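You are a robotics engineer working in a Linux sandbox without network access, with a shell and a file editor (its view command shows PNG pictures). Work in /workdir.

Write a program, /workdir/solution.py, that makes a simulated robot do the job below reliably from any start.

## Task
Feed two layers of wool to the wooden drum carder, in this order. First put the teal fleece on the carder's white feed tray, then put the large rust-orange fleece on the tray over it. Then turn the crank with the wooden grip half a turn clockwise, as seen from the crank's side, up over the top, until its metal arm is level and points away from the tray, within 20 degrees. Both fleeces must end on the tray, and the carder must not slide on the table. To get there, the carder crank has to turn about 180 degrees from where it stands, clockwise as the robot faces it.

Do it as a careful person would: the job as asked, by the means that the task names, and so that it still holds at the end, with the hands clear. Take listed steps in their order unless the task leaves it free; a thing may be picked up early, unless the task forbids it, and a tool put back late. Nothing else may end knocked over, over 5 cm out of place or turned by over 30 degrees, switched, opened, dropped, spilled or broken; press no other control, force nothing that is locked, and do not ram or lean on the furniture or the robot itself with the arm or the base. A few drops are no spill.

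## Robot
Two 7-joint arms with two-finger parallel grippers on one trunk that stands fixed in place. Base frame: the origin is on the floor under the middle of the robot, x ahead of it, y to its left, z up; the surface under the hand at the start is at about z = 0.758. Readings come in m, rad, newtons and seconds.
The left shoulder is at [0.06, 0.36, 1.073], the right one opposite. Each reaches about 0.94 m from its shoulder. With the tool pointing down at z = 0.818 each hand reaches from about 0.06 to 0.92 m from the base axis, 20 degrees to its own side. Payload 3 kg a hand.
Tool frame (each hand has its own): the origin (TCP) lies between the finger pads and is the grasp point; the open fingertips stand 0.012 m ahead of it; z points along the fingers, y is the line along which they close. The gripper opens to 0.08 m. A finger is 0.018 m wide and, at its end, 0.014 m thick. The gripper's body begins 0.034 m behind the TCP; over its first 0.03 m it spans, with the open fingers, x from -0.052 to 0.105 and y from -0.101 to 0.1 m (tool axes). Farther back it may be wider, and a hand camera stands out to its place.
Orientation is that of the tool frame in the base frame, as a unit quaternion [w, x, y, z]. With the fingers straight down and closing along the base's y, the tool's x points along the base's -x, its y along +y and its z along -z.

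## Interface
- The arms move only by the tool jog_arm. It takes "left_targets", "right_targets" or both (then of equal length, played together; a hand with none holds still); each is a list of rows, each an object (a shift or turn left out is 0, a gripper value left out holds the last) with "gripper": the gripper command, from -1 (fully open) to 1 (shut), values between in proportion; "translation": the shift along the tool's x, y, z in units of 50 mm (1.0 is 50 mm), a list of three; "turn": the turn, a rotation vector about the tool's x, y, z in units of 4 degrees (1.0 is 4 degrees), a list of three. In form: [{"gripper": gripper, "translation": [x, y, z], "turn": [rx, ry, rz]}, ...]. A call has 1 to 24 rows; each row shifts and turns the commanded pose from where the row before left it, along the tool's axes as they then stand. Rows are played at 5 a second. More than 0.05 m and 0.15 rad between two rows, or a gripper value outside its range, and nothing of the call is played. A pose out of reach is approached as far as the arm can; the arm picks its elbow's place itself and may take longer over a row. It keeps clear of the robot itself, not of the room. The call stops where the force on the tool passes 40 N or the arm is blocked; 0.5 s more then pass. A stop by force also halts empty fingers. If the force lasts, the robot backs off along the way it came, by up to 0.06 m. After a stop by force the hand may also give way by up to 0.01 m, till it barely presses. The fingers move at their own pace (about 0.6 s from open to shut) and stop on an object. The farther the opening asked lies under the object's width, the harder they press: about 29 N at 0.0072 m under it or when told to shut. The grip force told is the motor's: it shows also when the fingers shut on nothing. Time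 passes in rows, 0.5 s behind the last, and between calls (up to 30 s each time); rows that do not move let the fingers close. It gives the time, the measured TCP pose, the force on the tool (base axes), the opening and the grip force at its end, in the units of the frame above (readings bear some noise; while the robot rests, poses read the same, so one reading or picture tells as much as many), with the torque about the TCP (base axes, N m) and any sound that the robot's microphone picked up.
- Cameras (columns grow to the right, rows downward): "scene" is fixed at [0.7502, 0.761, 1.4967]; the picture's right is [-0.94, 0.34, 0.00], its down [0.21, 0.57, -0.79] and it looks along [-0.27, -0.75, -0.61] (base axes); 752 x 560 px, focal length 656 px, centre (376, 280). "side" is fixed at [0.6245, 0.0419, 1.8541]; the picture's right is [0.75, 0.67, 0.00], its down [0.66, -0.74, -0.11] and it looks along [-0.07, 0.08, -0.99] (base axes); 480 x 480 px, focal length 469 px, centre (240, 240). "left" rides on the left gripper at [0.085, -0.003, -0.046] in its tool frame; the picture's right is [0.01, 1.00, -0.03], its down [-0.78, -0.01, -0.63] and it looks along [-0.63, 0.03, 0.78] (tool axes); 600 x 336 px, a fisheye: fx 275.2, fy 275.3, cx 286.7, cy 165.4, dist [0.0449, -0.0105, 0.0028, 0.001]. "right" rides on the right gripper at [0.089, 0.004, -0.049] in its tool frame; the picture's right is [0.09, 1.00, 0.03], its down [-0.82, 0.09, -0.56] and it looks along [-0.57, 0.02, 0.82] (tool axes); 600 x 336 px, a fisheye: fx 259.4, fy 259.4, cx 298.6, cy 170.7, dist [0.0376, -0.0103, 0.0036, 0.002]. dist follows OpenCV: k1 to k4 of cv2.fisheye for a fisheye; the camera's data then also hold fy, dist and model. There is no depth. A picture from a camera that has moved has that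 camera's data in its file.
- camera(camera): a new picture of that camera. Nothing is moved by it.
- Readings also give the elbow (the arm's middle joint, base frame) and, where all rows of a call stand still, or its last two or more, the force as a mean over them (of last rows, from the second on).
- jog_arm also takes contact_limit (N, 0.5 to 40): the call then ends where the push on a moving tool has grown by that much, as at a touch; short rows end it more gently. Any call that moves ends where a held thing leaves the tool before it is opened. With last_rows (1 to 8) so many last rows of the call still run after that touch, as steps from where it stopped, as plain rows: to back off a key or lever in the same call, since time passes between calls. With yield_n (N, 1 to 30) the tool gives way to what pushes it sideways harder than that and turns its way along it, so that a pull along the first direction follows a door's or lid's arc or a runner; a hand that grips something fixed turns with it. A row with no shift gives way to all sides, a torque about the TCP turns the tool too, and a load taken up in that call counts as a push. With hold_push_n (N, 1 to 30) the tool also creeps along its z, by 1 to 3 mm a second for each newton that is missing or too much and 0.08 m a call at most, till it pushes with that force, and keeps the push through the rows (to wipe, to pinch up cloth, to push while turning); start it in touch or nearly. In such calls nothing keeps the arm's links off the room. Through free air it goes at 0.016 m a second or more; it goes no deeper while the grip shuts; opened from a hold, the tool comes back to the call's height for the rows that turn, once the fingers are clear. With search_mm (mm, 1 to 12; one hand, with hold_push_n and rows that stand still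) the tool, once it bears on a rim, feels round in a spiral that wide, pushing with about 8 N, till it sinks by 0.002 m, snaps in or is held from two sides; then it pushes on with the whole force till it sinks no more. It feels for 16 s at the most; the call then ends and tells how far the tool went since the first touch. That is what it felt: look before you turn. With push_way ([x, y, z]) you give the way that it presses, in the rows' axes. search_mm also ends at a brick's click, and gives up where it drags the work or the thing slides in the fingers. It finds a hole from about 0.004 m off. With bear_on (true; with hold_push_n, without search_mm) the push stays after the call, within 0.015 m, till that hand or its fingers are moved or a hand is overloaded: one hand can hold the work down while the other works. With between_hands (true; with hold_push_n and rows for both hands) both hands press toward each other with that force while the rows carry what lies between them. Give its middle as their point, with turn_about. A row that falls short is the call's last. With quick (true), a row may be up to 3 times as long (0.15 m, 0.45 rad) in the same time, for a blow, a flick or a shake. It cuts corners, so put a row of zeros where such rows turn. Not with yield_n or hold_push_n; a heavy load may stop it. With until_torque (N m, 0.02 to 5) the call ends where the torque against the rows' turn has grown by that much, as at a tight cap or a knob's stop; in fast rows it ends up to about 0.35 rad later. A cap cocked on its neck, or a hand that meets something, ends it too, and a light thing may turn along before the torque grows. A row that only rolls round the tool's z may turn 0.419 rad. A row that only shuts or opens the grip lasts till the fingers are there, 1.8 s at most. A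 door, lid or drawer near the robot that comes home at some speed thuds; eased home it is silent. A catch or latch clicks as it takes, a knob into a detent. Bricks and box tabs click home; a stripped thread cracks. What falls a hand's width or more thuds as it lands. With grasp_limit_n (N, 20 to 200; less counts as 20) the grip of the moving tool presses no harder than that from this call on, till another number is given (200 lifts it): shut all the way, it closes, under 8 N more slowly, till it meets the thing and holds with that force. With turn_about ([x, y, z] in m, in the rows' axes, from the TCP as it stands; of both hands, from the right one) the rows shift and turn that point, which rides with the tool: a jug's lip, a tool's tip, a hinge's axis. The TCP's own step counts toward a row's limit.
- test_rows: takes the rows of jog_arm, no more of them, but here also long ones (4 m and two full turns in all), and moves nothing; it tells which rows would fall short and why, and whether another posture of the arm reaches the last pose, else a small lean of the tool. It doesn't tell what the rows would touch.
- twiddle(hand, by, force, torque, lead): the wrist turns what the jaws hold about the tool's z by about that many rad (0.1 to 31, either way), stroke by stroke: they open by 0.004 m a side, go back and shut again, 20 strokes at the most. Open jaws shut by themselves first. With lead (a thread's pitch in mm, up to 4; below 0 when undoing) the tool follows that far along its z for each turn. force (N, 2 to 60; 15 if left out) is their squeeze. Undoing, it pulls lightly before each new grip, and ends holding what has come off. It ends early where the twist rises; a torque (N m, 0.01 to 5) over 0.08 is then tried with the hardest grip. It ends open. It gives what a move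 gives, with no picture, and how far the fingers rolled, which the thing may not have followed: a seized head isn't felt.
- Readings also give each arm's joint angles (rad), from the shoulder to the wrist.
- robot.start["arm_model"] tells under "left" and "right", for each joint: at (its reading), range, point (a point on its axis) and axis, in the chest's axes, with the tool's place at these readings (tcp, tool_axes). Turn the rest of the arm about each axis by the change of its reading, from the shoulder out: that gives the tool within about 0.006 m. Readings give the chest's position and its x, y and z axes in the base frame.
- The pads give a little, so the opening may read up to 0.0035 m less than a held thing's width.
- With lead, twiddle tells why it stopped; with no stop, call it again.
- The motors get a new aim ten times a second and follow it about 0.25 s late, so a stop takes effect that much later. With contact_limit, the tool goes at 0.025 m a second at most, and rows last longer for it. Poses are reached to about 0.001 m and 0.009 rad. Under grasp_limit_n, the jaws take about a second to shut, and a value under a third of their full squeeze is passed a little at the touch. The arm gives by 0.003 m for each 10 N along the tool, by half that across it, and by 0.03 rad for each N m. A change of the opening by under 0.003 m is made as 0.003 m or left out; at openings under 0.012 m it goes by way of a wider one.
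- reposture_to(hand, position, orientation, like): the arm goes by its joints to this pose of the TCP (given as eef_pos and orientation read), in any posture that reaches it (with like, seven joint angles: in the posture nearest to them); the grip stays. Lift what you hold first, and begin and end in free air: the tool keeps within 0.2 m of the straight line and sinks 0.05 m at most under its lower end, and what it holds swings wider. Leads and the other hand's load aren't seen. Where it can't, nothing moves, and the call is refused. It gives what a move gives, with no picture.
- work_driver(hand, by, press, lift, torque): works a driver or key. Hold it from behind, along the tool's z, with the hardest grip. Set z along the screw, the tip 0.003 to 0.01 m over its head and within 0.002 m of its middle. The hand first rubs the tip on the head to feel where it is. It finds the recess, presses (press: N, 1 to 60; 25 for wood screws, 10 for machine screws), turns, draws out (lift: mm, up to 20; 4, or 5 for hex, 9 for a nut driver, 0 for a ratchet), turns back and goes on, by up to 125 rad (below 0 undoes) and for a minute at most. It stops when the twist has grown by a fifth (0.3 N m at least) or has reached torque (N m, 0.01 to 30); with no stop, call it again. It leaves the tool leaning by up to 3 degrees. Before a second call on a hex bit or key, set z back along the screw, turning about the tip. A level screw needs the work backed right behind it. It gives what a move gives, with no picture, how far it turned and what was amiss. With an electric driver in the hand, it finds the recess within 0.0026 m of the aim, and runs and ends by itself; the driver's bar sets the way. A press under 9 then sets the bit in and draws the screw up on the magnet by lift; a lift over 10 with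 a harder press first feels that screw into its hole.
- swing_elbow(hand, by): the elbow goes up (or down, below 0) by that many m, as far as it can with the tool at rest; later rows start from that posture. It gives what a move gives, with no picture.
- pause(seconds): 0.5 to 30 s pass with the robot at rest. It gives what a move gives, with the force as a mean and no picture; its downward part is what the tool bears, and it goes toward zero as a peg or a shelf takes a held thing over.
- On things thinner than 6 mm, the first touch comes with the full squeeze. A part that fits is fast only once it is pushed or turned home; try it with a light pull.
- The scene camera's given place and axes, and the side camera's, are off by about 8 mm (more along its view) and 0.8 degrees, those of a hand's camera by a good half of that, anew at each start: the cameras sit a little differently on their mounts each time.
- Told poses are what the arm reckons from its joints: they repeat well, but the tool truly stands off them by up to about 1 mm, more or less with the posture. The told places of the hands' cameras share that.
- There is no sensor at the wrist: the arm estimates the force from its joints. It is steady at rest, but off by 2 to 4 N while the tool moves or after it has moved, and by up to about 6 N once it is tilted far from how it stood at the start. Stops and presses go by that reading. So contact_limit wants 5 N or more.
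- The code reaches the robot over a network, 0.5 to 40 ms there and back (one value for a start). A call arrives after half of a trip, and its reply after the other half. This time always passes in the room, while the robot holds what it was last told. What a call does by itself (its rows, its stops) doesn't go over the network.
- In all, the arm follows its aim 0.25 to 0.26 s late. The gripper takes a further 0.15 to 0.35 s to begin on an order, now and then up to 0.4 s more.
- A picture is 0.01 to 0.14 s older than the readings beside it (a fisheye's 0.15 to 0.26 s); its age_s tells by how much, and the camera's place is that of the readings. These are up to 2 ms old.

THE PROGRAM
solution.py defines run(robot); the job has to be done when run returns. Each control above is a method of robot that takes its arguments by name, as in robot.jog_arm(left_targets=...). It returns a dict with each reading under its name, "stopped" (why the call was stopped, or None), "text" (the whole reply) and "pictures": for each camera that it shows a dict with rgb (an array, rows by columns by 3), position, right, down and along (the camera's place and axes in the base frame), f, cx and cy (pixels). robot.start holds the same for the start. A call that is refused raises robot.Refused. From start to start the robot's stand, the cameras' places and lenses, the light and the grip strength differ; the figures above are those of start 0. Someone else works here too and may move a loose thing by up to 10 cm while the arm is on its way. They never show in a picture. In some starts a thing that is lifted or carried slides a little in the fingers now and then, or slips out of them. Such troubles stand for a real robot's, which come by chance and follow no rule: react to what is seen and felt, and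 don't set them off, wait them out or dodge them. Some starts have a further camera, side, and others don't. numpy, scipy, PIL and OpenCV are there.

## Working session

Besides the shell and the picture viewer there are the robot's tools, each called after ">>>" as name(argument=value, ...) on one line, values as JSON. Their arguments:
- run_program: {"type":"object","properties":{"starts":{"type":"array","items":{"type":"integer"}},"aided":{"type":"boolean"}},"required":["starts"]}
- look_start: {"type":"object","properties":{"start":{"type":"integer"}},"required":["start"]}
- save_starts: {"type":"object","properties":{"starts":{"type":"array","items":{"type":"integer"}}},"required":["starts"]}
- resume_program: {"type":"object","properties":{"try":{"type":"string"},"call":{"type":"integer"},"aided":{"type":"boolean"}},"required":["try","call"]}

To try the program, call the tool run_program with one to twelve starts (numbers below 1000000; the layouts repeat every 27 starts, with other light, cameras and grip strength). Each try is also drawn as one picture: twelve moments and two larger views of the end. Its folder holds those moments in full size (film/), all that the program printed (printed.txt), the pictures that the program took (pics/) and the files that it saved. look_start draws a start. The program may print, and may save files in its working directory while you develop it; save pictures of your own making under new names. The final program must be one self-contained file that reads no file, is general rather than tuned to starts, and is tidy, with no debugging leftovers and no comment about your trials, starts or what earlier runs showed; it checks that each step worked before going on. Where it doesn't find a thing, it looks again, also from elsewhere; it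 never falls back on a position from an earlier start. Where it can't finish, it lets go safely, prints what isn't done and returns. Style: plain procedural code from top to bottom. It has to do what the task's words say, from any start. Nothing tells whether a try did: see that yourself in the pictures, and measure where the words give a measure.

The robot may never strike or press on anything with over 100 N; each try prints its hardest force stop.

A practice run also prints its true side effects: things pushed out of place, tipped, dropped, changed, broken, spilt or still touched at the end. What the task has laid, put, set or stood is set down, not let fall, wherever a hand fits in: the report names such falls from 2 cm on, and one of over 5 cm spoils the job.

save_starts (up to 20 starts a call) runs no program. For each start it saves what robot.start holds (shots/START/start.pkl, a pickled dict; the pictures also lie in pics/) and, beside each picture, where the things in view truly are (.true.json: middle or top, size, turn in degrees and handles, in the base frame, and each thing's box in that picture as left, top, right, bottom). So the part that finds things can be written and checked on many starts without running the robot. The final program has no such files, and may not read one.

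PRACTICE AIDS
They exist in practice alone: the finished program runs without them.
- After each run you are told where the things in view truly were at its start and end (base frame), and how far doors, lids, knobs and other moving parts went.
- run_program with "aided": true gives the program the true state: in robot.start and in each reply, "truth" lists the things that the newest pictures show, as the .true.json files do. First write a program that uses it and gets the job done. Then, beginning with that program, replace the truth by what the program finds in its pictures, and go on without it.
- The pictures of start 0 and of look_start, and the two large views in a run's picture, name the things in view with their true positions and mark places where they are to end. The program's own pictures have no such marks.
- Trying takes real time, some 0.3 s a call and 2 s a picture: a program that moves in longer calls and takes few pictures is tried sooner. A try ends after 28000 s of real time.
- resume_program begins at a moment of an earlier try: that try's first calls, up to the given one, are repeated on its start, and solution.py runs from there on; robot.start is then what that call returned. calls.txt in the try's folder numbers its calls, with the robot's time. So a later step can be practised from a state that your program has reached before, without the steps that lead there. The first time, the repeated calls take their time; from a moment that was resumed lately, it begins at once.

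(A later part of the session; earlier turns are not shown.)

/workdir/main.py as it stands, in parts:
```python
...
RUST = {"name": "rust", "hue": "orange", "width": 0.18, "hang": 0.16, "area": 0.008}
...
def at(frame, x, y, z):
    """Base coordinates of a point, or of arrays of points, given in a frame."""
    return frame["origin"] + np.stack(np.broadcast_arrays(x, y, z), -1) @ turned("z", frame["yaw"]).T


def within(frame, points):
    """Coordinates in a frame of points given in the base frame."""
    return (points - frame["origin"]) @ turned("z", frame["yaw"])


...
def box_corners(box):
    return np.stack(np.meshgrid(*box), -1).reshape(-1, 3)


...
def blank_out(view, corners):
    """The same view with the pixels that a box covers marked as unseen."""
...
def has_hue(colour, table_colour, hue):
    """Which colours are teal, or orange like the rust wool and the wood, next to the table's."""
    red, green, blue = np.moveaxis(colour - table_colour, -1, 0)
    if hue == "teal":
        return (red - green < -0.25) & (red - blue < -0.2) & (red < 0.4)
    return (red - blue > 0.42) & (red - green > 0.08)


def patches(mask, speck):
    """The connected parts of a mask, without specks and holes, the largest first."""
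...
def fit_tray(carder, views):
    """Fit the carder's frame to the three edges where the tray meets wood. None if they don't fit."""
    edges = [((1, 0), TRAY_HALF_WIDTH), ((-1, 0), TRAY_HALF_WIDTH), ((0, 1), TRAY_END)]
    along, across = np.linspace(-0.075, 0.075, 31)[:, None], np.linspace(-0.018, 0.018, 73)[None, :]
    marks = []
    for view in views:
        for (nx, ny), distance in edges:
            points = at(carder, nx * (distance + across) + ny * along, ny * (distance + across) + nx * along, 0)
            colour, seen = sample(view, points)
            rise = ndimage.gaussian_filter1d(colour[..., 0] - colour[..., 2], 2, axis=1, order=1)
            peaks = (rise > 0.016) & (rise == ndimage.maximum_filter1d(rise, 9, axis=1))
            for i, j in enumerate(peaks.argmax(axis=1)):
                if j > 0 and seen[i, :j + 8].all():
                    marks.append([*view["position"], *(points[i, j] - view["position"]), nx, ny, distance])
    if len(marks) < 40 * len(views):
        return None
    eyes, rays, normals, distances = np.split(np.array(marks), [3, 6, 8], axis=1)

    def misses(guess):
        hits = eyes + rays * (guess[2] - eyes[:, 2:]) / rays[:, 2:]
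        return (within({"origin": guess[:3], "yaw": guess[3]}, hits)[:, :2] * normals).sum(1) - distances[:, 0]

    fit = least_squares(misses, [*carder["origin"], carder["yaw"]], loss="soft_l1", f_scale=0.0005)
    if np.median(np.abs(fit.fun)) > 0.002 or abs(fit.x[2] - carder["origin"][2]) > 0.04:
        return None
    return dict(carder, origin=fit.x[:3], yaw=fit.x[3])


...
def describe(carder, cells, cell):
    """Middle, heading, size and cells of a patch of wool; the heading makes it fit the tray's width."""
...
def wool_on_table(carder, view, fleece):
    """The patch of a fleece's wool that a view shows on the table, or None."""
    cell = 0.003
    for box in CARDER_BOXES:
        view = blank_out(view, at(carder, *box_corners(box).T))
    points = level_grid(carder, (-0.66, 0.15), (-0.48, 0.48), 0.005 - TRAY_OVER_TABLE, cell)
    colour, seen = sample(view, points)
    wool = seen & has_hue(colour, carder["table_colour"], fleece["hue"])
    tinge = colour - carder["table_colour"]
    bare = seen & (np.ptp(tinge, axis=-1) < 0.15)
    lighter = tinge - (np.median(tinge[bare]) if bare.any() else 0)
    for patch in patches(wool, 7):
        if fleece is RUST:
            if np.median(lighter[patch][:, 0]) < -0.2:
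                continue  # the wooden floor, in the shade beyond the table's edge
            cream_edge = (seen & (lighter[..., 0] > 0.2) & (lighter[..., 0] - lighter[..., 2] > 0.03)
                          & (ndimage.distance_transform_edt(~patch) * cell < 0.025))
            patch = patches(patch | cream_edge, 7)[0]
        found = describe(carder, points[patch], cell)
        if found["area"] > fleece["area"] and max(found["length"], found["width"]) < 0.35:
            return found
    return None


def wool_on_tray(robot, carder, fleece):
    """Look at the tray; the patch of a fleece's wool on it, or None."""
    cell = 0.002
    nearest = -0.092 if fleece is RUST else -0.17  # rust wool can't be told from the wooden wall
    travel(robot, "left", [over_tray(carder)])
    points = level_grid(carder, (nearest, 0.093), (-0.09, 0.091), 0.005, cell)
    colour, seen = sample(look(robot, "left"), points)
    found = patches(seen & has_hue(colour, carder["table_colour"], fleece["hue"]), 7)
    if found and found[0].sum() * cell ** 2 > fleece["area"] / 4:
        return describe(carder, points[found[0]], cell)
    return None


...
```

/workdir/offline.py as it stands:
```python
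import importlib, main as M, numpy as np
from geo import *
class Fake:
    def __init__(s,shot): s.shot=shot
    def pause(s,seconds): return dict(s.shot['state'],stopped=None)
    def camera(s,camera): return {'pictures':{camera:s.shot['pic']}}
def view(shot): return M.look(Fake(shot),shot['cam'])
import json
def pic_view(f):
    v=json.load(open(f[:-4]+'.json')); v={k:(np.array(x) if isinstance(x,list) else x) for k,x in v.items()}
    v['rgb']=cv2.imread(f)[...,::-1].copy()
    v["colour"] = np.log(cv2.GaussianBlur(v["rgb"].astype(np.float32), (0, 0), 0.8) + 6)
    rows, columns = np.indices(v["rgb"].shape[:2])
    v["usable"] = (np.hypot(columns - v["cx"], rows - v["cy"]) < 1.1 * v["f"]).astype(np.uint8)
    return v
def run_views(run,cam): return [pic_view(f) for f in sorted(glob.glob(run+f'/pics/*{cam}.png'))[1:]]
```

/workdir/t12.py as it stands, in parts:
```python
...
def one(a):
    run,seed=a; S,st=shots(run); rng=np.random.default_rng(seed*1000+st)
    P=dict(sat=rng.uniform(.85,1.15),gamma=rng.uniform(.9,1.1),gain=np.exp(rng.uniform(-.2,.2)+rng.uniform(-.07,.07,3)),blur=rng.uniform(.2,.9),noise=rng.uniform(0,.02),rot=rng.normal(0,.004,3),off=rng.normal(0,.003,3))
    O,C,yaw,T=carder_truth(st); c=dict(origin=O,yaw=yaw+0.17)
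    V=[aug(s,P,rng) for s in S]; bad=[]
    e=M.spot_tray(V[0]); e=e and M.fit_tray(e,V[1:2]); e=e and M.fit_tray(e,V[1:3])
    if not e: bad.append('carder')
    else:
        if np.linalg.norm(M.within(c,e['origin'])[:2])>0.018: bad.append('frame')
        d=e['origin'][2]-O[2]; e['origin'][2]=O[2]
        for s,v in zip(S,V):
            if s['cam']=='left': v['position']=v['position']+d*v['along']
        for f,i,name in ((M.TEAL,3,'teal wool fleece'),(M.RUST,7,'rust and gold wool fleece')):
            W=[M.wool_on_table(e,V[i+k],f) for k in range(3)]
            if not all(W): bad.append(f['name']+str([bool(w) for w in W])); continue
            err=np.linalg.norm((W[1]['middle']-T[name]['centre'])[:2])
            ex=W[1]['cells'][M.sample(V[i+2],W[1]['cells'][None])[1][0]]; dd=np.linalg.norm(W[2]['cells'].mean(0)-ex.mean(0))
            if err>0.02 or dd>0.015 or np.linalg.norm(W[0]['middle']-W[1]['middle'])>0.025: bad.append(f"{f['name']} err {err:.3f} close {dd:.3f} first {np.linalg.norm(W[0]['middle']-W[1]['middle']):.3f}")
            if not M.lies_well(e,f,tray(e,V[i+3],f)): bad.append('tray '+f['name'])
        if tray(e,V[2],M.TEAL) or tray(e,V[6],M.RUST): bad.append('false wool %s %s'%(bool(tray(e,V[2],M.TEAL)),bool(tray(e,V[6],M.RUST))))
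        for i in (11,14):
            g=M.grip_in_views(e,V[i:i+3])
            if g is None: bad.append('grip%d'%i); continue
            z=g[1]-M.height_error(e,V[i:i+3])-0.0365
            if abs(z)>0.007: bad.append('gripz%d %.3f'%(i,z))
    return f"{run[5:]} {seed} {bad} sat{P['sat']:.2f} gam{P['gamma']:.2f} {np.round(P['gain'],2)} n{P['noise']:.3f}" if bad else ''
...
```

View /workdir/v/a.png

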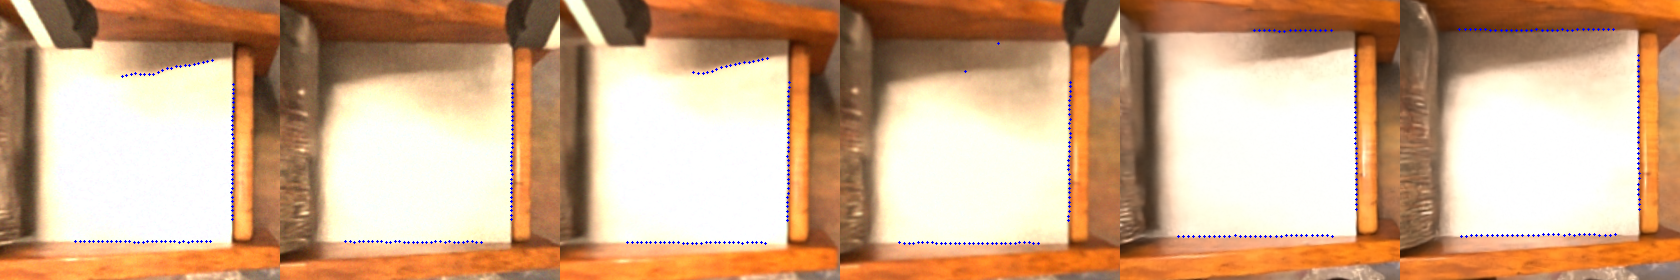

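```bash
cd /workdir && python3 - <<'EOF'
s=open('main.py').read()
def rep(a,b):
    global s
    assert s.count(a)==1,a
    s=s.replace(a,b)
rep("np.linspace(-0.018, 0.018, 73)","np.linspace(-0.025, 0.025, 101)")
rep('''            rise = ndimage.gaussian_filter1d(colour[..., 0] - colour[..., 2], 2, axis=1, order=1)
            peaks = (rise > 0.016) & (rise == ndimage.maximum_filter1d(rise, 9, axis=1))
''','''            warmth = (colour - carder["table_colour"]) @ [1, 0, -1]
            rise = ndimage.gaussian_filter1d(warmth, 2, axis=1, order=1)
            near_wood = ndimage.maximum_filter1d(warmth, 15, axis=1) > 0.12
            peaks = near_wood & (rise > 0.016) & (rise == ndimage.maximum_filter1d(rise, 9, axis=1))
''')
rep("(-0.66, 0.15), (-0.48","(-0.55, 0.15), (-0.48")
a=s.index("    wool = seen & has_hue(colour, carder[\"table_colour\"], fleece"); b=s.index("def wool_on_tray")
s=s[:a]+'''    tinge = colour - carder["table_colour"]
    bare = seen & (np.ptp(tinge, axis=-1) < 0.15)
    cream = seen & (tinge[..., 0] > 0.2 + (np.median(tinge[bare]) if bare.any() else 0)) & (tinge @ [1, 0, -1] > 0.03)
    for patch in patches(seen & has_hue(colour, carder["table_colour"], fleece["hue"]), 7):
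        if fleece is RUST:  # one of its edges is cream
            patch = patches(patch | cream & (ndimage.distance_transform_edt(~patch) * cell < 0.025), 7)[0]
        found = describe(carder, points[patch], cell)
        if found["area"] > fleece["area"] and all(0.05 < found[side] < 0.35 for side in ("length", "width")):
            return found
    return None


'''+s[b:]
open('main.py','w').write(s)
t=open('t12.py').read()
t=t.replace("        for i in (11,14):","""        for i in (3,4,7,8):  # hide the rust fleece: nothing else may pass for it
            cs=np.array(T['rust and gold wool fleece']['centre']); v=M.blank_out(V[i],M.at(dict(c,origin=cs),*M.box_corners(((-.11,.11),(-.15,.15),(0,.001))).T))
            w=M.wool_on_table(e,v,M.RUST)
            if w: bad.append(f"false rust {i} {np.round(M.within(e,w['middle']),2)} {w['width']:.3f}")
        for i in (11,14)[:seed==0]:""").replace("bad.append('frame')","bad.append('frame')\n        if abs(e['yaw']-c['yaw'])>1.5 or abs(e['origin'][2]-O[2])>0.016: bad.append('frame z/yaw %.3f %.1f'%(e['origin'][2]-O[2],e['yaw']-c['yaw']))")
open('t12.py','w').write(t)
EOF
time OMP_NUM_THREADS=1 python3 t12.py 16 runs/012* runs/011*
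```

```text
012_start61 0 ['frame', 'frame z/yaw 0.018 1.5', 'rust err 0.026 close 0.009 first 0.007', 'grip11'] sat0.96 gam1.05 [1.1  1.06 1.15] n0.019
012_start61 1 ['frame z/yaw 0.016 0.7'] sat1.03 gam1.01 [0.89 0.88 0.93] n0.004
012_start61 2 ['frame z/yaw 0.011 2.0'] sat0.90 gam1.04 [1.03 1.02 1.07] n0.016
012_start61 3 ['frame z/yaw 0.010 2.2'] sat0.85 gam1.03 [1.17 1.22 1.15] n0.010
012_start61 4 ['frame z/yaw 0.016 2.0'] sat1.12 gam0.95 [0.93 0.92 0.94] n0.005
012_start61 5 ['frame z/yaw 0.014 1.6'] sat0.90 gam1.10 [1.25 1.22 1.1 ] n0.019
012_start61 6 ['frame z/yaw 0.014 1.9'] sat0.88 gam1.02 [1.06 1.01 1.12] n0.012
012_start61 7 ['frame z/yaw 0.020 1.4'] sat1.12 gam1.09 [1.15 1.16 1.1 ] n0.011
012_start61 9 ['frame z/yaw 0.017 1.6'] sat0.92 gam1.09 [1.07 0.97 0.97] n0.013
012_start61 11 ['frame z/yaw 0.015 1.8'] sat0.95 gam0.93 [0.93 0.91 1.01] n0.010
012_start61 12 ['frame z/yaw 0.018 1.9'] sat0.95 gam1.05 [1.03 1.05 1.02] n0.017
012_start61 13 ['frame z/yaw 0.023 1.6'] sat1.02 gam0.92 [1.09 0.97 1.  ] n0.001
012_start61 14 ['frame', 'frame z/yaw 0.013 2.0', 'rust err 0.019 close 0.031 first 0.005'] sat1.00 gam0.96 [1.29 1.3  1.23] n0.006
012_start61 15 ['frame z/yaw 0.017 1.7'] sat1.14 gam1.01 [1.04 1.17 1.13] n0.003
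012_start62 0 ['frame z/yaw 0.017 1.9'] sat1.03 gam1.05 [1.09 1.15 1.19] n0.017
012_start62 1 ['frame z/yaw 0.017 1.9'] sat1.05 gam0.93 [1.09 1.18 1.04] n0.002
012_start62 2 ['frame z/yaw 0.013 2.0'] sat1.12 gam0.95 [1.06 1.14 1.04] n0.004
012_start62 3 ['frame z/yaw 0.018 2.2'] sat1.08 gam0.92 [1.2  1.07 1.08] n0.016
012_start62 4 ['frame z/yaw 0.019 2.1'] sat0.97 gam1.09 [0.9  0.94 1.  ] n0.020
012_start62 5 ['frame z/yaw 0.020 2.5'] sat1.04 gam1.05 [1.09 0.97 1.06] n0.009
012_start62 6 ['frame z/yaw 0.015 1.8'] sat1.04 gam0.99 [1.27 1.29 1.21] n0.002
012_start62 7 ['frame z/yaw 0.025 1.9'] sat0.86 gam0.92 [1.25 1.17 1.14] n0.008
012_start62 8 ['frame z/yaw 0.019 1.4'] sat1.06 gam0.97 [0.97 0.86 0.89] n0.003
012_start62 9 ['frame z/yaw 0.019 2.2'] sat1.02 gam0.98 [1.03 0.99 0.93] n0.019
012_start62 10 ['frame z/yaw 0.018 2.2'] sat1.10 gam1.01 [1.26 1.23 1.21] n0.000
012_start62 11 ['frame z/yaw 0.016 2.2'] sat1.12 gam0.96 [1.01 1.   0.97] n0.019
012_start62 12 ['frame z/yaw 0.018 2.2'] sat0.92 gam0.95 [0.89 0.88 0.82] n0.019
012_start62 13 ['frame z/yaw 0.020 2.5'] sat0.98 gam0.92 [0.94 0.95 0.91] n0.001
012_start62 14 ['frame z/yaw 0.013 2.0'] sat1.08 gam1.10 [1.05 1.   1.12] n0.002
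012_start62 15 ['frame z/yaw 0.015 1.9'] sat1.03 gam1.06 [1.2  1.18 1.16] n0.017
012_start64 0 ['frame z/yaw 0.019 1.9'] sat1.13 gam1.00 [0.82 0.88 0.79] n0.013
012_start64 1 ['frame z/yaw 0.016 2.0'] sat0.93 gam0.99 [0.82 0.82 0.84] n0.007
012_start64 2 ['frame', 'frame z/yaw 0.016 1.6'] sat1.05 gam1.08 [0.98 0.91 0.94] n0.014
012_start64 4 ['frame z/yaw 0.018 1.7'] sat0.91 gam1.01 [1.   0.98 0.95] n0.017
012_start64 5 ['frame z/yaw 0.021 1.3'] sat1.09 gam0.91 [0.85 0.85 0.82] n0.012
012_start64 6 ['frame z/yaw 0.014 2.5'] sat1.14 gam1.01 [0.87 0.89 0.89] n0.014
012_start64 7 ['frame z/yaw 0.020 1.1'] sat1.14 gam0.92 [0.91 0.89 0.85] n0.007
012_start64 8 ['frame z/yaw 0.019 1.8'] sat0.89 gam0.90 [0.92 0.88 0.9 ] n0.019
012_start64 9 ['frame z/yaw 0.017 1.2'] sat0.89 gam0.94 [1.11 1.11 1.09] n0.013
012_start64 10 ['frame z/yaw 0.018 1.1'] sat1.14 gam1.02 [0.99 1.   0.98] n0.007
012_start64 12 ['frame z/yaw 0.015 1.6'] sat1.13 gam1.09 [0.98 0.91 0.92] n0.011
012_start64 13 ['frame z/yaw 0.017 1.8'] sat0.95 gam1.10 [1.03 1.02 1.12] n0.006
012_start64 14 ['frame', 'frame z/yaw 0.015 2.0'] sat1.03 gam0.90 [0.91 0.99 0.95] n0.017
012_start64 15 ['frame z/yaw 0.021 1.6'] sat0.96 gam0.94 [1.19 1.18 1.09] n0.016
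012_start67 0 ['frame z/yaw 0.025 2.4'] sat0.97 gam0.93 [0.98 1.02 1.  ] n0.007
012_start67 1 ['frame z/yaw 0.022 3.0'] sat1.13 gam1.09 [0.83 0.82 0.81] n0.013
012_start67 2 ['frame z/yaw 0.019 2.1'] sat1.10 gam1.02 [1.14 1.1  1.19] n0.010
012_start67 3 ['frame z/yaw 0.020 2.7'] sat1.08 gam0.94 [0.83 0.78 0.81] n0.004
012_start67 4 ['frame z/yaw 0.022 2.8'] sat0.98 gam1.00 [0.9  0.84 0.92] n0.004
012_start67 5 ['frame z/yaw 0.021 2.4'] sat1.15 gam1.06 [0.9  0.84 0.91] n0.014
012_start67 6 ['frame z/yaw 0.019 2.9'] sat0.97 gam1.01 [0.93 0.94 0.95] n0.002
012_start67 7 ['frame z/yaw 0.020 2.2', 'rust err 0.020 close 0.004 first 0.003'] sat0.96 gam0.90 [1.15 1.15 1.2 ] n0.011
012_start67 8 ['frame z/yaw 0.027 2.8'] sat1.01 gam1.07 [0.91 0.99 0.88] n0.015
012_start67 9 ['frame z/yaw 0.019 2.9'] sat0.85 gam0.93 [0.99 0.93 0.99] n0.017
012_start67 10 ['frame z/yaw 0.022 2.8'] sat1.04 gam1.03 [0.99 0.99 1.  ] n0.004
012_start67 11 ['frame z/yaw 0.023 2.9'] sat1.04 gam0.93 [1.06 1.15 1.07] n0.017
012_start67 12 ['frame z/yaw 0.020 2.7'] sat0.94 gam1.04 [1.05 0.98 1.07] n0.000
012_start67 13 ['frame z/yaw 0.026 2.6'] sat1.01 gam0.90 [1.04 0.97 0.95] n0.006
012_start67 14 ['frame z/yaw 0.023 2.2'] sat0.98 gam0.91 [1.06 1.03 1.04] n0.013
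012_start67 15 ['frame z/yaw 0.023 2.9'] sat1.12 gam1.07 [0.85 0.85 0.82] n0.004
012_start70 4 ['frame z/yaw 0.017 0.4'] sat1.08 gam0.92 [0.82 0.87 0.84] n0.003
012_start70 8 ['frame z/yaw 0.018 0.4'] sat1.14 gam0.97 [1.15 1.17 1.12] n0.001
012_start70 12 ['frame z/yaw 0.017 0.8'] sat1.01 gam0.92 [1.2  1.19 1.14] n0.017
012_start70 13 ['frame z/yaw 0.020 0.6'] sat0.94 gam1.03 [1.13 1.09 1.1 ] n0.011
012_start70 14 ['frame z/yaw 0.019 -0.1'] sat1.14 gam1.02 [0.81 0.82 0.82] n0.017
012_start70 15 ['frame z/yaw 0.019 -0.0'] sat0.91 gam1.01 [1.03 0.92 1.  ] n0.011
012_start71 0 ['frame z/yaw 0.011 2.1'] sat0.93 gam1.01 [1.13 1.07 1.04] n0.004
012_start71 1 ['frame z/yaw 0.012 2.3'] sat0.92 gam1.07 [0.96 0.88 0.94] n0.007
012_start71 2 ['frame z/yaw 0.013 2.0'] sat1.12 gam1.01 [0.95 0.93 1.01] n0.010
012_start71 3 ['frame z/yaw 0.010 1.7'] sat1.01 gam0.98 [1.16 1.17 1.19] n0.017
012_start71 4 ['frame z/yaw 0.014 1.9'] sat0.99 gam1.10 [0.96 0.87 0.91] n0.000
012_start71 5 ['frame z/yaw 0.009 2.9'] sat1.02 gam0.93 [0.95 0.9  0.91] n0.002
012_start71 6 ['frame z/yaw 0.011 2.0'] sat1.12 gam0.97 [0.94 0.98 0.92] n0.011
012_start71 7 ['frame z/yaw 0.010 2.1'] sat1.13 gam0.91 [0.86 0.87 0.89] n0.019
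012_start71 9 ['frame z/yaw 0.013 1.9'] sat0.99 gam1.00 [0.95 0.91 0.9 ] n0.006
012_start71 10 ['frame z/yaw 0.014 1.9'] sat0.98 gam1.04 [0.91 0.95 0.95] n0.003
012_start71 13 ['frame z/yaw 0.013 2.4'] sat0.96 gam0.99 [1.12 1.2  1.07] n0.009
012_start71 14 ['frame z/yaw 0.013 2.0'] sat1.02 gam0.94 [1.04 1.08 1.02] n0.018
012_start71 15 ['frame z/yaw 0.011 1.8'] sat1.10 gam0.97 [0.88 0.82 0.82] n0.010
012_start81 0 ['frame z/yaw 0.020 2.1'] sat0.98 gam0.94 [1.2  1.17 1.18] n0.002
012_start81 2 ['frame z/yaw 0.011 2.4'] sat0.96 gam0.95 [1.   1.05 1.08] n0.000
012_start81 3 ['frame z/yaw 0.019 1.7'] sat1.06 gam0.97 [1.   1.   0.95] n0.004
012_start81 4 ['carder'] sat1.12 gam1.07 [1.11 1.15 1.27] n0.005
012_start81 5 ['frame z/yaw 0.011 1.6'] sat1.10 gam0.98 [1.04 1.03 1.05] n0.005
012_start81 6 ['frame z/yaw 0.014 2.3'] sat1.00 gam0.96 [0.88 0.9  0.92] n0.013
012_start81 7 ['frame z/yaw 0.020 0.5'] sat1.15 gam0.94 [0.92 0.93 0.94] n0.011
012_start81 8 ['frame z/yaw 0.016 2.3'] sat0.90 gam1.06 [0.86 0.9  0.88] n0.014
012_start81 9 ['frame z/yaw 0.016 1.6'] sat1.15 gam1.01 [1.13 1.12 1.12] n0.005
012_start81 10 ['carder'] sat1.10 gam1.06 [0.86 0.79 0.85] n0.019
012_start81 11 ['frame z/yaw 0.016 2.1'] sat0.96 gam1.08 [0.97 0.93 0.94] n0.015
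012_start81 12 ['carder'] sat1.05 gam1.07 [0.93 0.92 0.92] n0.016
012_start81 13 ['frame z/yaw 0.016 1.9'] sat1.01 gam1.02 [1.03 1.03 1.02] n0.013
012_start81 14 ['carder'] sat1.09 gam1.09 [0.96 0.93 0.93] n0.010
012_start81 15 ['frame z/yaw 0.014 1.9'] sat1.00 gam1.03 [0.93 1.   0.97] n0.007
012_start83 0 ['frame z/yaw 0.020 1.4'] sat0.94 gam0.91 [1.02 1.03 1.02] n0.008
012_start83 1 ['frame z/yaw 0.020 1.2'] sat0.97 gam1.06 [0.79 0.85 0.82] n0.013
012_start83 3 ['frame z/yaw 0.023 1.2'] sat0.88 gam0.91 [0.98 1.   0.95] n0.006
012_start83 5 ['frame z/yaw 0.020 1.1'] sat1.12 gam0.98 [1.11 1.   1.08] n0.017
012_start83 6 ['frame z/yaw 0.019 1.9'] sat0.86 gam0.99 [0.82 0.88 0.87] n0.011
012_start83 7 ['frame z/yaw 0.020 1.4'] sat1.12 gam1.06 [1.15 1.22 1.19] n0.001
012_start83 8 ['frame z/yaw 0.017 1.8'] sat1.00 gam1.10 [1.19 1.16 1.11] n0.005
012_start83 11 ['frame z/yaw 0.020 0.6'] sat1.12 gam1.05 [0.93 0.94 0.98] n0.009
012_start83 12 ['frame z/yaw 0.017 1.9'] sat0.90 gam0.99 [1.17 1.25 1.12] n0.002
012_start83 13 ['frame z/yaw 0.026 1.0'] sat1.02 gam0.95 [0.88 0.82 0.87] n0.017
012_start83 14 ['frame z/yaw 0.013 1.7'] sat1.03 gam1.02 [1.11 1.03 1.15] n0.003
012_start83 15 ['frame z/yaw 0.019 1.3'] sat1.05 gam0.93 [0.86 0.91 0.89] n0.001
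011_start61 0 ['frame', 'frame z/yaw 0.018 1.4', 'rust err 0.025 close 0.004 first 0.007', 'grip11'] sat0.96 gam1.05 [1.1  1.06 1.15] n0.019
011_start61 1 ['frame z/yaw 0.016 0.7'] sat1.03 gam1.01 [0.89 0.88 0.93] n0.004
011_start61 2 ['frame z/yaw 0.011 2.1'] sat0.90 gam1.04 [1.03 1.02 1.07] n0.016
011_start61 3 ['frame z/yaw 0.011 2.3'] sat0.85 gam1.03 [1.17 1.22 1.15] n0.010
011_start61 4 ['frame z/yaw 0.016 2.0'] sat1.12 gam0.95 [0.93 0.92 0.94] n0.005
011_start61 5 ['frame z/yaw 0.014 1.7'] sat0.90 gam1.10 [1.25 1.22 1.1 ] n0.019
011_start61 6 ['frame z/yaw 0.014 1.9'] sat0.88 gam1.02 [1.06 1.01 1.12] n0.012
011_start61 7 ['frame z/yaw 0.020 1.4'] sat1.12 gam1.09 [1.15 1.16 1.1 ] n0.011
011_start61 8 ['frame z/yaw 0.013 1.6'] sat1.14 gam1.04 [0.91 0.87 0.91] n0.010
011_start61 9 ['frame z/yaw 0.017 1.6'] sat0.92 gam1.09 [1.07 0.97 0.97] n0.013
011_start61 11 ['frame z/yaw 0.015 1.9'] sat0.95 gam0.93 [0.93 0.91 1.01] n0.010
011_start61 12 ['frame', 'frame z/yaw 0.018 2.0'] sat0.95 gam1.05 [1.03 1.05 1.02] n0.017
011_start61 13 ['frame z/yaw 0.023 1.5'] sat1.02 gam0.92 [1.09 0.97 1.  ] n0.001
011_start61 14 ['frame', 'frame z/yaw 0.013 2.1'] sat1.00 gam0.96 [1.29 1.3  1.23] n0.006
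011_start61 15 ['frame z/yaw 0.017 1.6'] sat1.14 gam1.01 [1.04 1.17 1.13] n0.003
011_start64 0 ['frame z/yaw 0.019 1.5'] sat1.13 gam1.00 [0.82 0.88 0.79] n0.013
011_start64 1 ['frame z/yaw 0.016 1.8'] sat0.93 gam0.99 [0.82 0.82 0.84] n0.007
011_start64 2 ['frame'] sat1.05 gam1.08 [0.98 0.91 0.94] n0.014
011_start64 4 ['frame z/yaw 0.018 1.1'] sat0.91 gam1.01 [1.   0.98 0.95] n0.017
011_start64 5 ['frame z/yaw 0.021 0.9'] sat1.09 gam0.91 [0.85 0.85 0.82] n0.012
011_start64 6 ['frame z/yaw 0.014 2.1'] sat1.14 gam1.01 [0.87 0.89 0.89] n0.014
011_start64 7 ['frame z/yaw 0.019 0.9'] sat1.14 gam0.92 [0.91 0.89 0.85] n0.007
011_start64 8 ['frame z/yaw 0.019 1.3'] sat0.89 gam0.90 [0.92 0.88 0.9 ] n0.019
011_start64 9 ['frame z/yaw 0.016 0.9'] sat0.89 gam0.94 [1.11 1.11 1.09] n0.013
011_start64 10 ['frame z/yaw 0.018 0.8'] sat1.14 gam1.02 [0.99 1.   0.98] n0.007
011_start64 13 ['frame z/yaw 0.017 1.1'] sat0.95 gam1.10 [1.03 1.02 1.12] n0.006
011_start64 14 ['frame'] sat1.03 gam0.90 [0.91 0.99 0.95] n0.017
011_start64 15 ['frame z/yaw 0.020 1.1'] sat0.96 gam0.94 [1.19 1.18 1.09] n0.016
011_start67 0 ['frame z/yaw 0.026 2.4'] sat0.97 gam0.93 [0.98 1.02 1.  ] n0.007
011_start67 1 ['frame z/yaw 0.022 3.0'] sat1.13 gam1.09 [0.83 0.82 0.81] n0.013
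011_start67 2 ['frame z/yaw 0.019 2.2'] sat1.10 gam1.02 [1.14 1.1  1.19] n0.010
011_start67 3 ['frame z/yaw 0.020 2.6'] sat1.08 gam0.94 [0.83 0.78 0.81] n0.004
011_start67 4 ['frame z/yaw 0.022 2.9'] sat0.98 gam1.00 [0.9  0.84 0.92] n0.004
011_start67 5 ['frame z/yaw 0.022 2.4'] sat1.15 gam1.06 [0.9  0.84 0.91] n0.014
011_start67 6 ['frame z/yaw 0.019 3.0'] sat0.97 gam1.01 [0.93 0.94 0.95] n0.002
011_start67 7 ['frame z/yaw 0.021 2.4'] sat0.96 gam0.90 [1.15 1.15 1.2 ] n0.011
011_start67 8 ['frame z/yaw 0.027 2.7'] sat1.01 gam1.07 [0.91 0.99 0.88] n0.015
011_start67 9 ['frame z/yaw 0.019 3.0'] sat0.85 gam0.93 [0.99 0.93 0.99] n0.017
011_start67 10 ['frame z/yaw 0.022 2.7'] sat1.04 gam1.03 [0.99 0.99 1.  ] n0.004
011_start67 11 ['frame z/yaw 0.024 3.0'] sat1.04 gam0.93 [1.06 1.15 1.07] n0.017
011_start67 12 ['frame z/yaw 0.020 2.9'] sat0.94 gam1.04 [1.05 0.98 1.07] n0.000
011_start67 13 ['frame z/yaw 0.026 2.7'] sat1.01 gam0.90 [1.04 0.97 0.95] n0.006
011_start67 14 ['frame z/yaw 0.024 2.2'] sat0.98 gam0.91 [1.06 1.03 1.04] n0.013
011_start67 15 ['frame z/yaw 0.023 2.9'] sat1.12 gam1.07 [0.85 0.85 0.82] n0.004
011_start70 4 ['frame z/yaw 0.017 0.3'] sat1.08 gam0.92 [0.82 0.87 0.84] n0.003
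011_start70 8 ['frame z/yaw 0.018 0.4'] sat1.14 gam0.97 [1.15 1.17 1.12] n0.001
011_start70 12 ['frame z/yaw 0.016 0.7'] sat1.01 gam0.92 [1.2  1.19 1.14] n0.017
011_start70 13 ['frame z/yaw 0.020 0.4'] sat0.94 gam1.03 [1.13 1.09 1.1 ] n0.011
011_start70 14 ['frame z/yaw 0.019 -0.2'] sat1.14 gam1.02 [0.81 0.82 0.82] n0.017
011_start70 15 ['frame z/yaw 0.019 -0.1'] sat0.91 gam1.01 [1.03 0.92 1.  ] n0.011
011_start71 0 ['frame z/yaw 0.010 2.2'] sat0.93 gam1.01 [1.13 1.07 1.04] n0.004
011_start71 1 ['frame z/yaw 0.012 2.3'] sat0.92 gam1.07 [0.96 0.88 0.94] n0.007
011_start71 2 ['frame z/yaw 0.013 2.1'] sat1.12 gam1.01 [0.95 0.93 1.01] n0.010
011_start71 3 ['frame z/yaw 0.010 1.9'] sat1.01 gam0.98 [1.16 1.17 1.19] n0.017
011_start71 4 ['frame z/yaw 0.014 2.1'] sat0.99 gam1.10 [0.96 0.87 0.91] n0.000
011_start71 5 ['frame z/yaw 0.009 2.8'] sat1.02 gam0.93 [0.95 0.9  0.91] n0.002
011_start71 6 ['frame z/yaw 0.011 2.1'] sat1.12 gam0.97 [0.94 0.98 0.92] n0.011
011_start71 7 ['frame z/yaw 0.011 2.3'] sat1.13 gam0.91 [0.86 0.87 0.89] n0.019
011_start71 9 ['frame z/yaw 0.013 2.0'] sat0.99 gam1.00 [0.95 0.91 0.9 ] n0.006
011_start71 10 ['frame z/yaw 0.014 2.0'] sat0.98 gam1.04 [0.91 0.95 0.95] n0.003
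011_start71 13 ['frame z/yaw 0.013 2.4'] sat0.96 gam0.99 [1.12 1.2  1.07] n0.009
011_start71 14 ['frame z/yaw 0.014 2.2'] sat1.02 gam0.94 [1.04 1.08 1.02] n0.018
011_start71 15 ['frame z/yaw 0.011 2.0'] sat1.10 gam0.97 [0.88 0.82 0.82] n0.010
011_start81 0 ['frame z/yaw 0.021 2.1'] sat0.98 gam0.94 [1.2  1.17 1.18] n0.002
011_start81 2 ['frame z/yaw 0.011 2.3'] sat0.96 gam0.95 [1.   1.05 1.08] n0.000
011_start81 3 ['frame z/yaw 0.020 1.5'] sat1.06 gam0.97 [1.   1.   0.95] n0.004
011_start81 5 ['frame z/yaw 0.012 1.5'] sat1.10 gam0.98 [1.04 1.03 1.05] n0.005
011_start81 6 ['frame z/yaw 0.014 2.2'] sat1.00 gam0.96 [0.88 0.9  0.92] n0.013
011_start81 7 ['frame z/yaw 0.020 0.8'] sat1.15 gam0.94 [0.92 0.93 0.94] n0.011
011_start81 8 ['frame z/yaw 0.016 2.4'] sat0.90 gam1.06 [0.86 0.9  0.88] n0.014
011_start81 9 ['frame z/yaw 0.016 1.1'] sat1.15 gam1.01 [1.13 1.12 1.12] n0.005
011_start81 11 ['frame z/yaw 0.016 2.1'] sat0.96 gam1.08 [0.97 0.93 0.94] n0.015
011_start81 12 ['frame z/yaw 0.016 1.3'] sat1.05 gam1.07 [0.93 0.92 0.92] n0.016
011_start81 13 ['frame z/yaw 0.017 1.5'] sat1.01 gam1.02 [1.03 1.03 1.02] n0.013
011_start81 15 ['frame z/yaw 0.014 1.6'] sat1.00 gam1.03 [0.93 1.   0.97] n0.007
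224 cases
real	1m57.591s
user	3m47.558s
sys	0m3.393s
```

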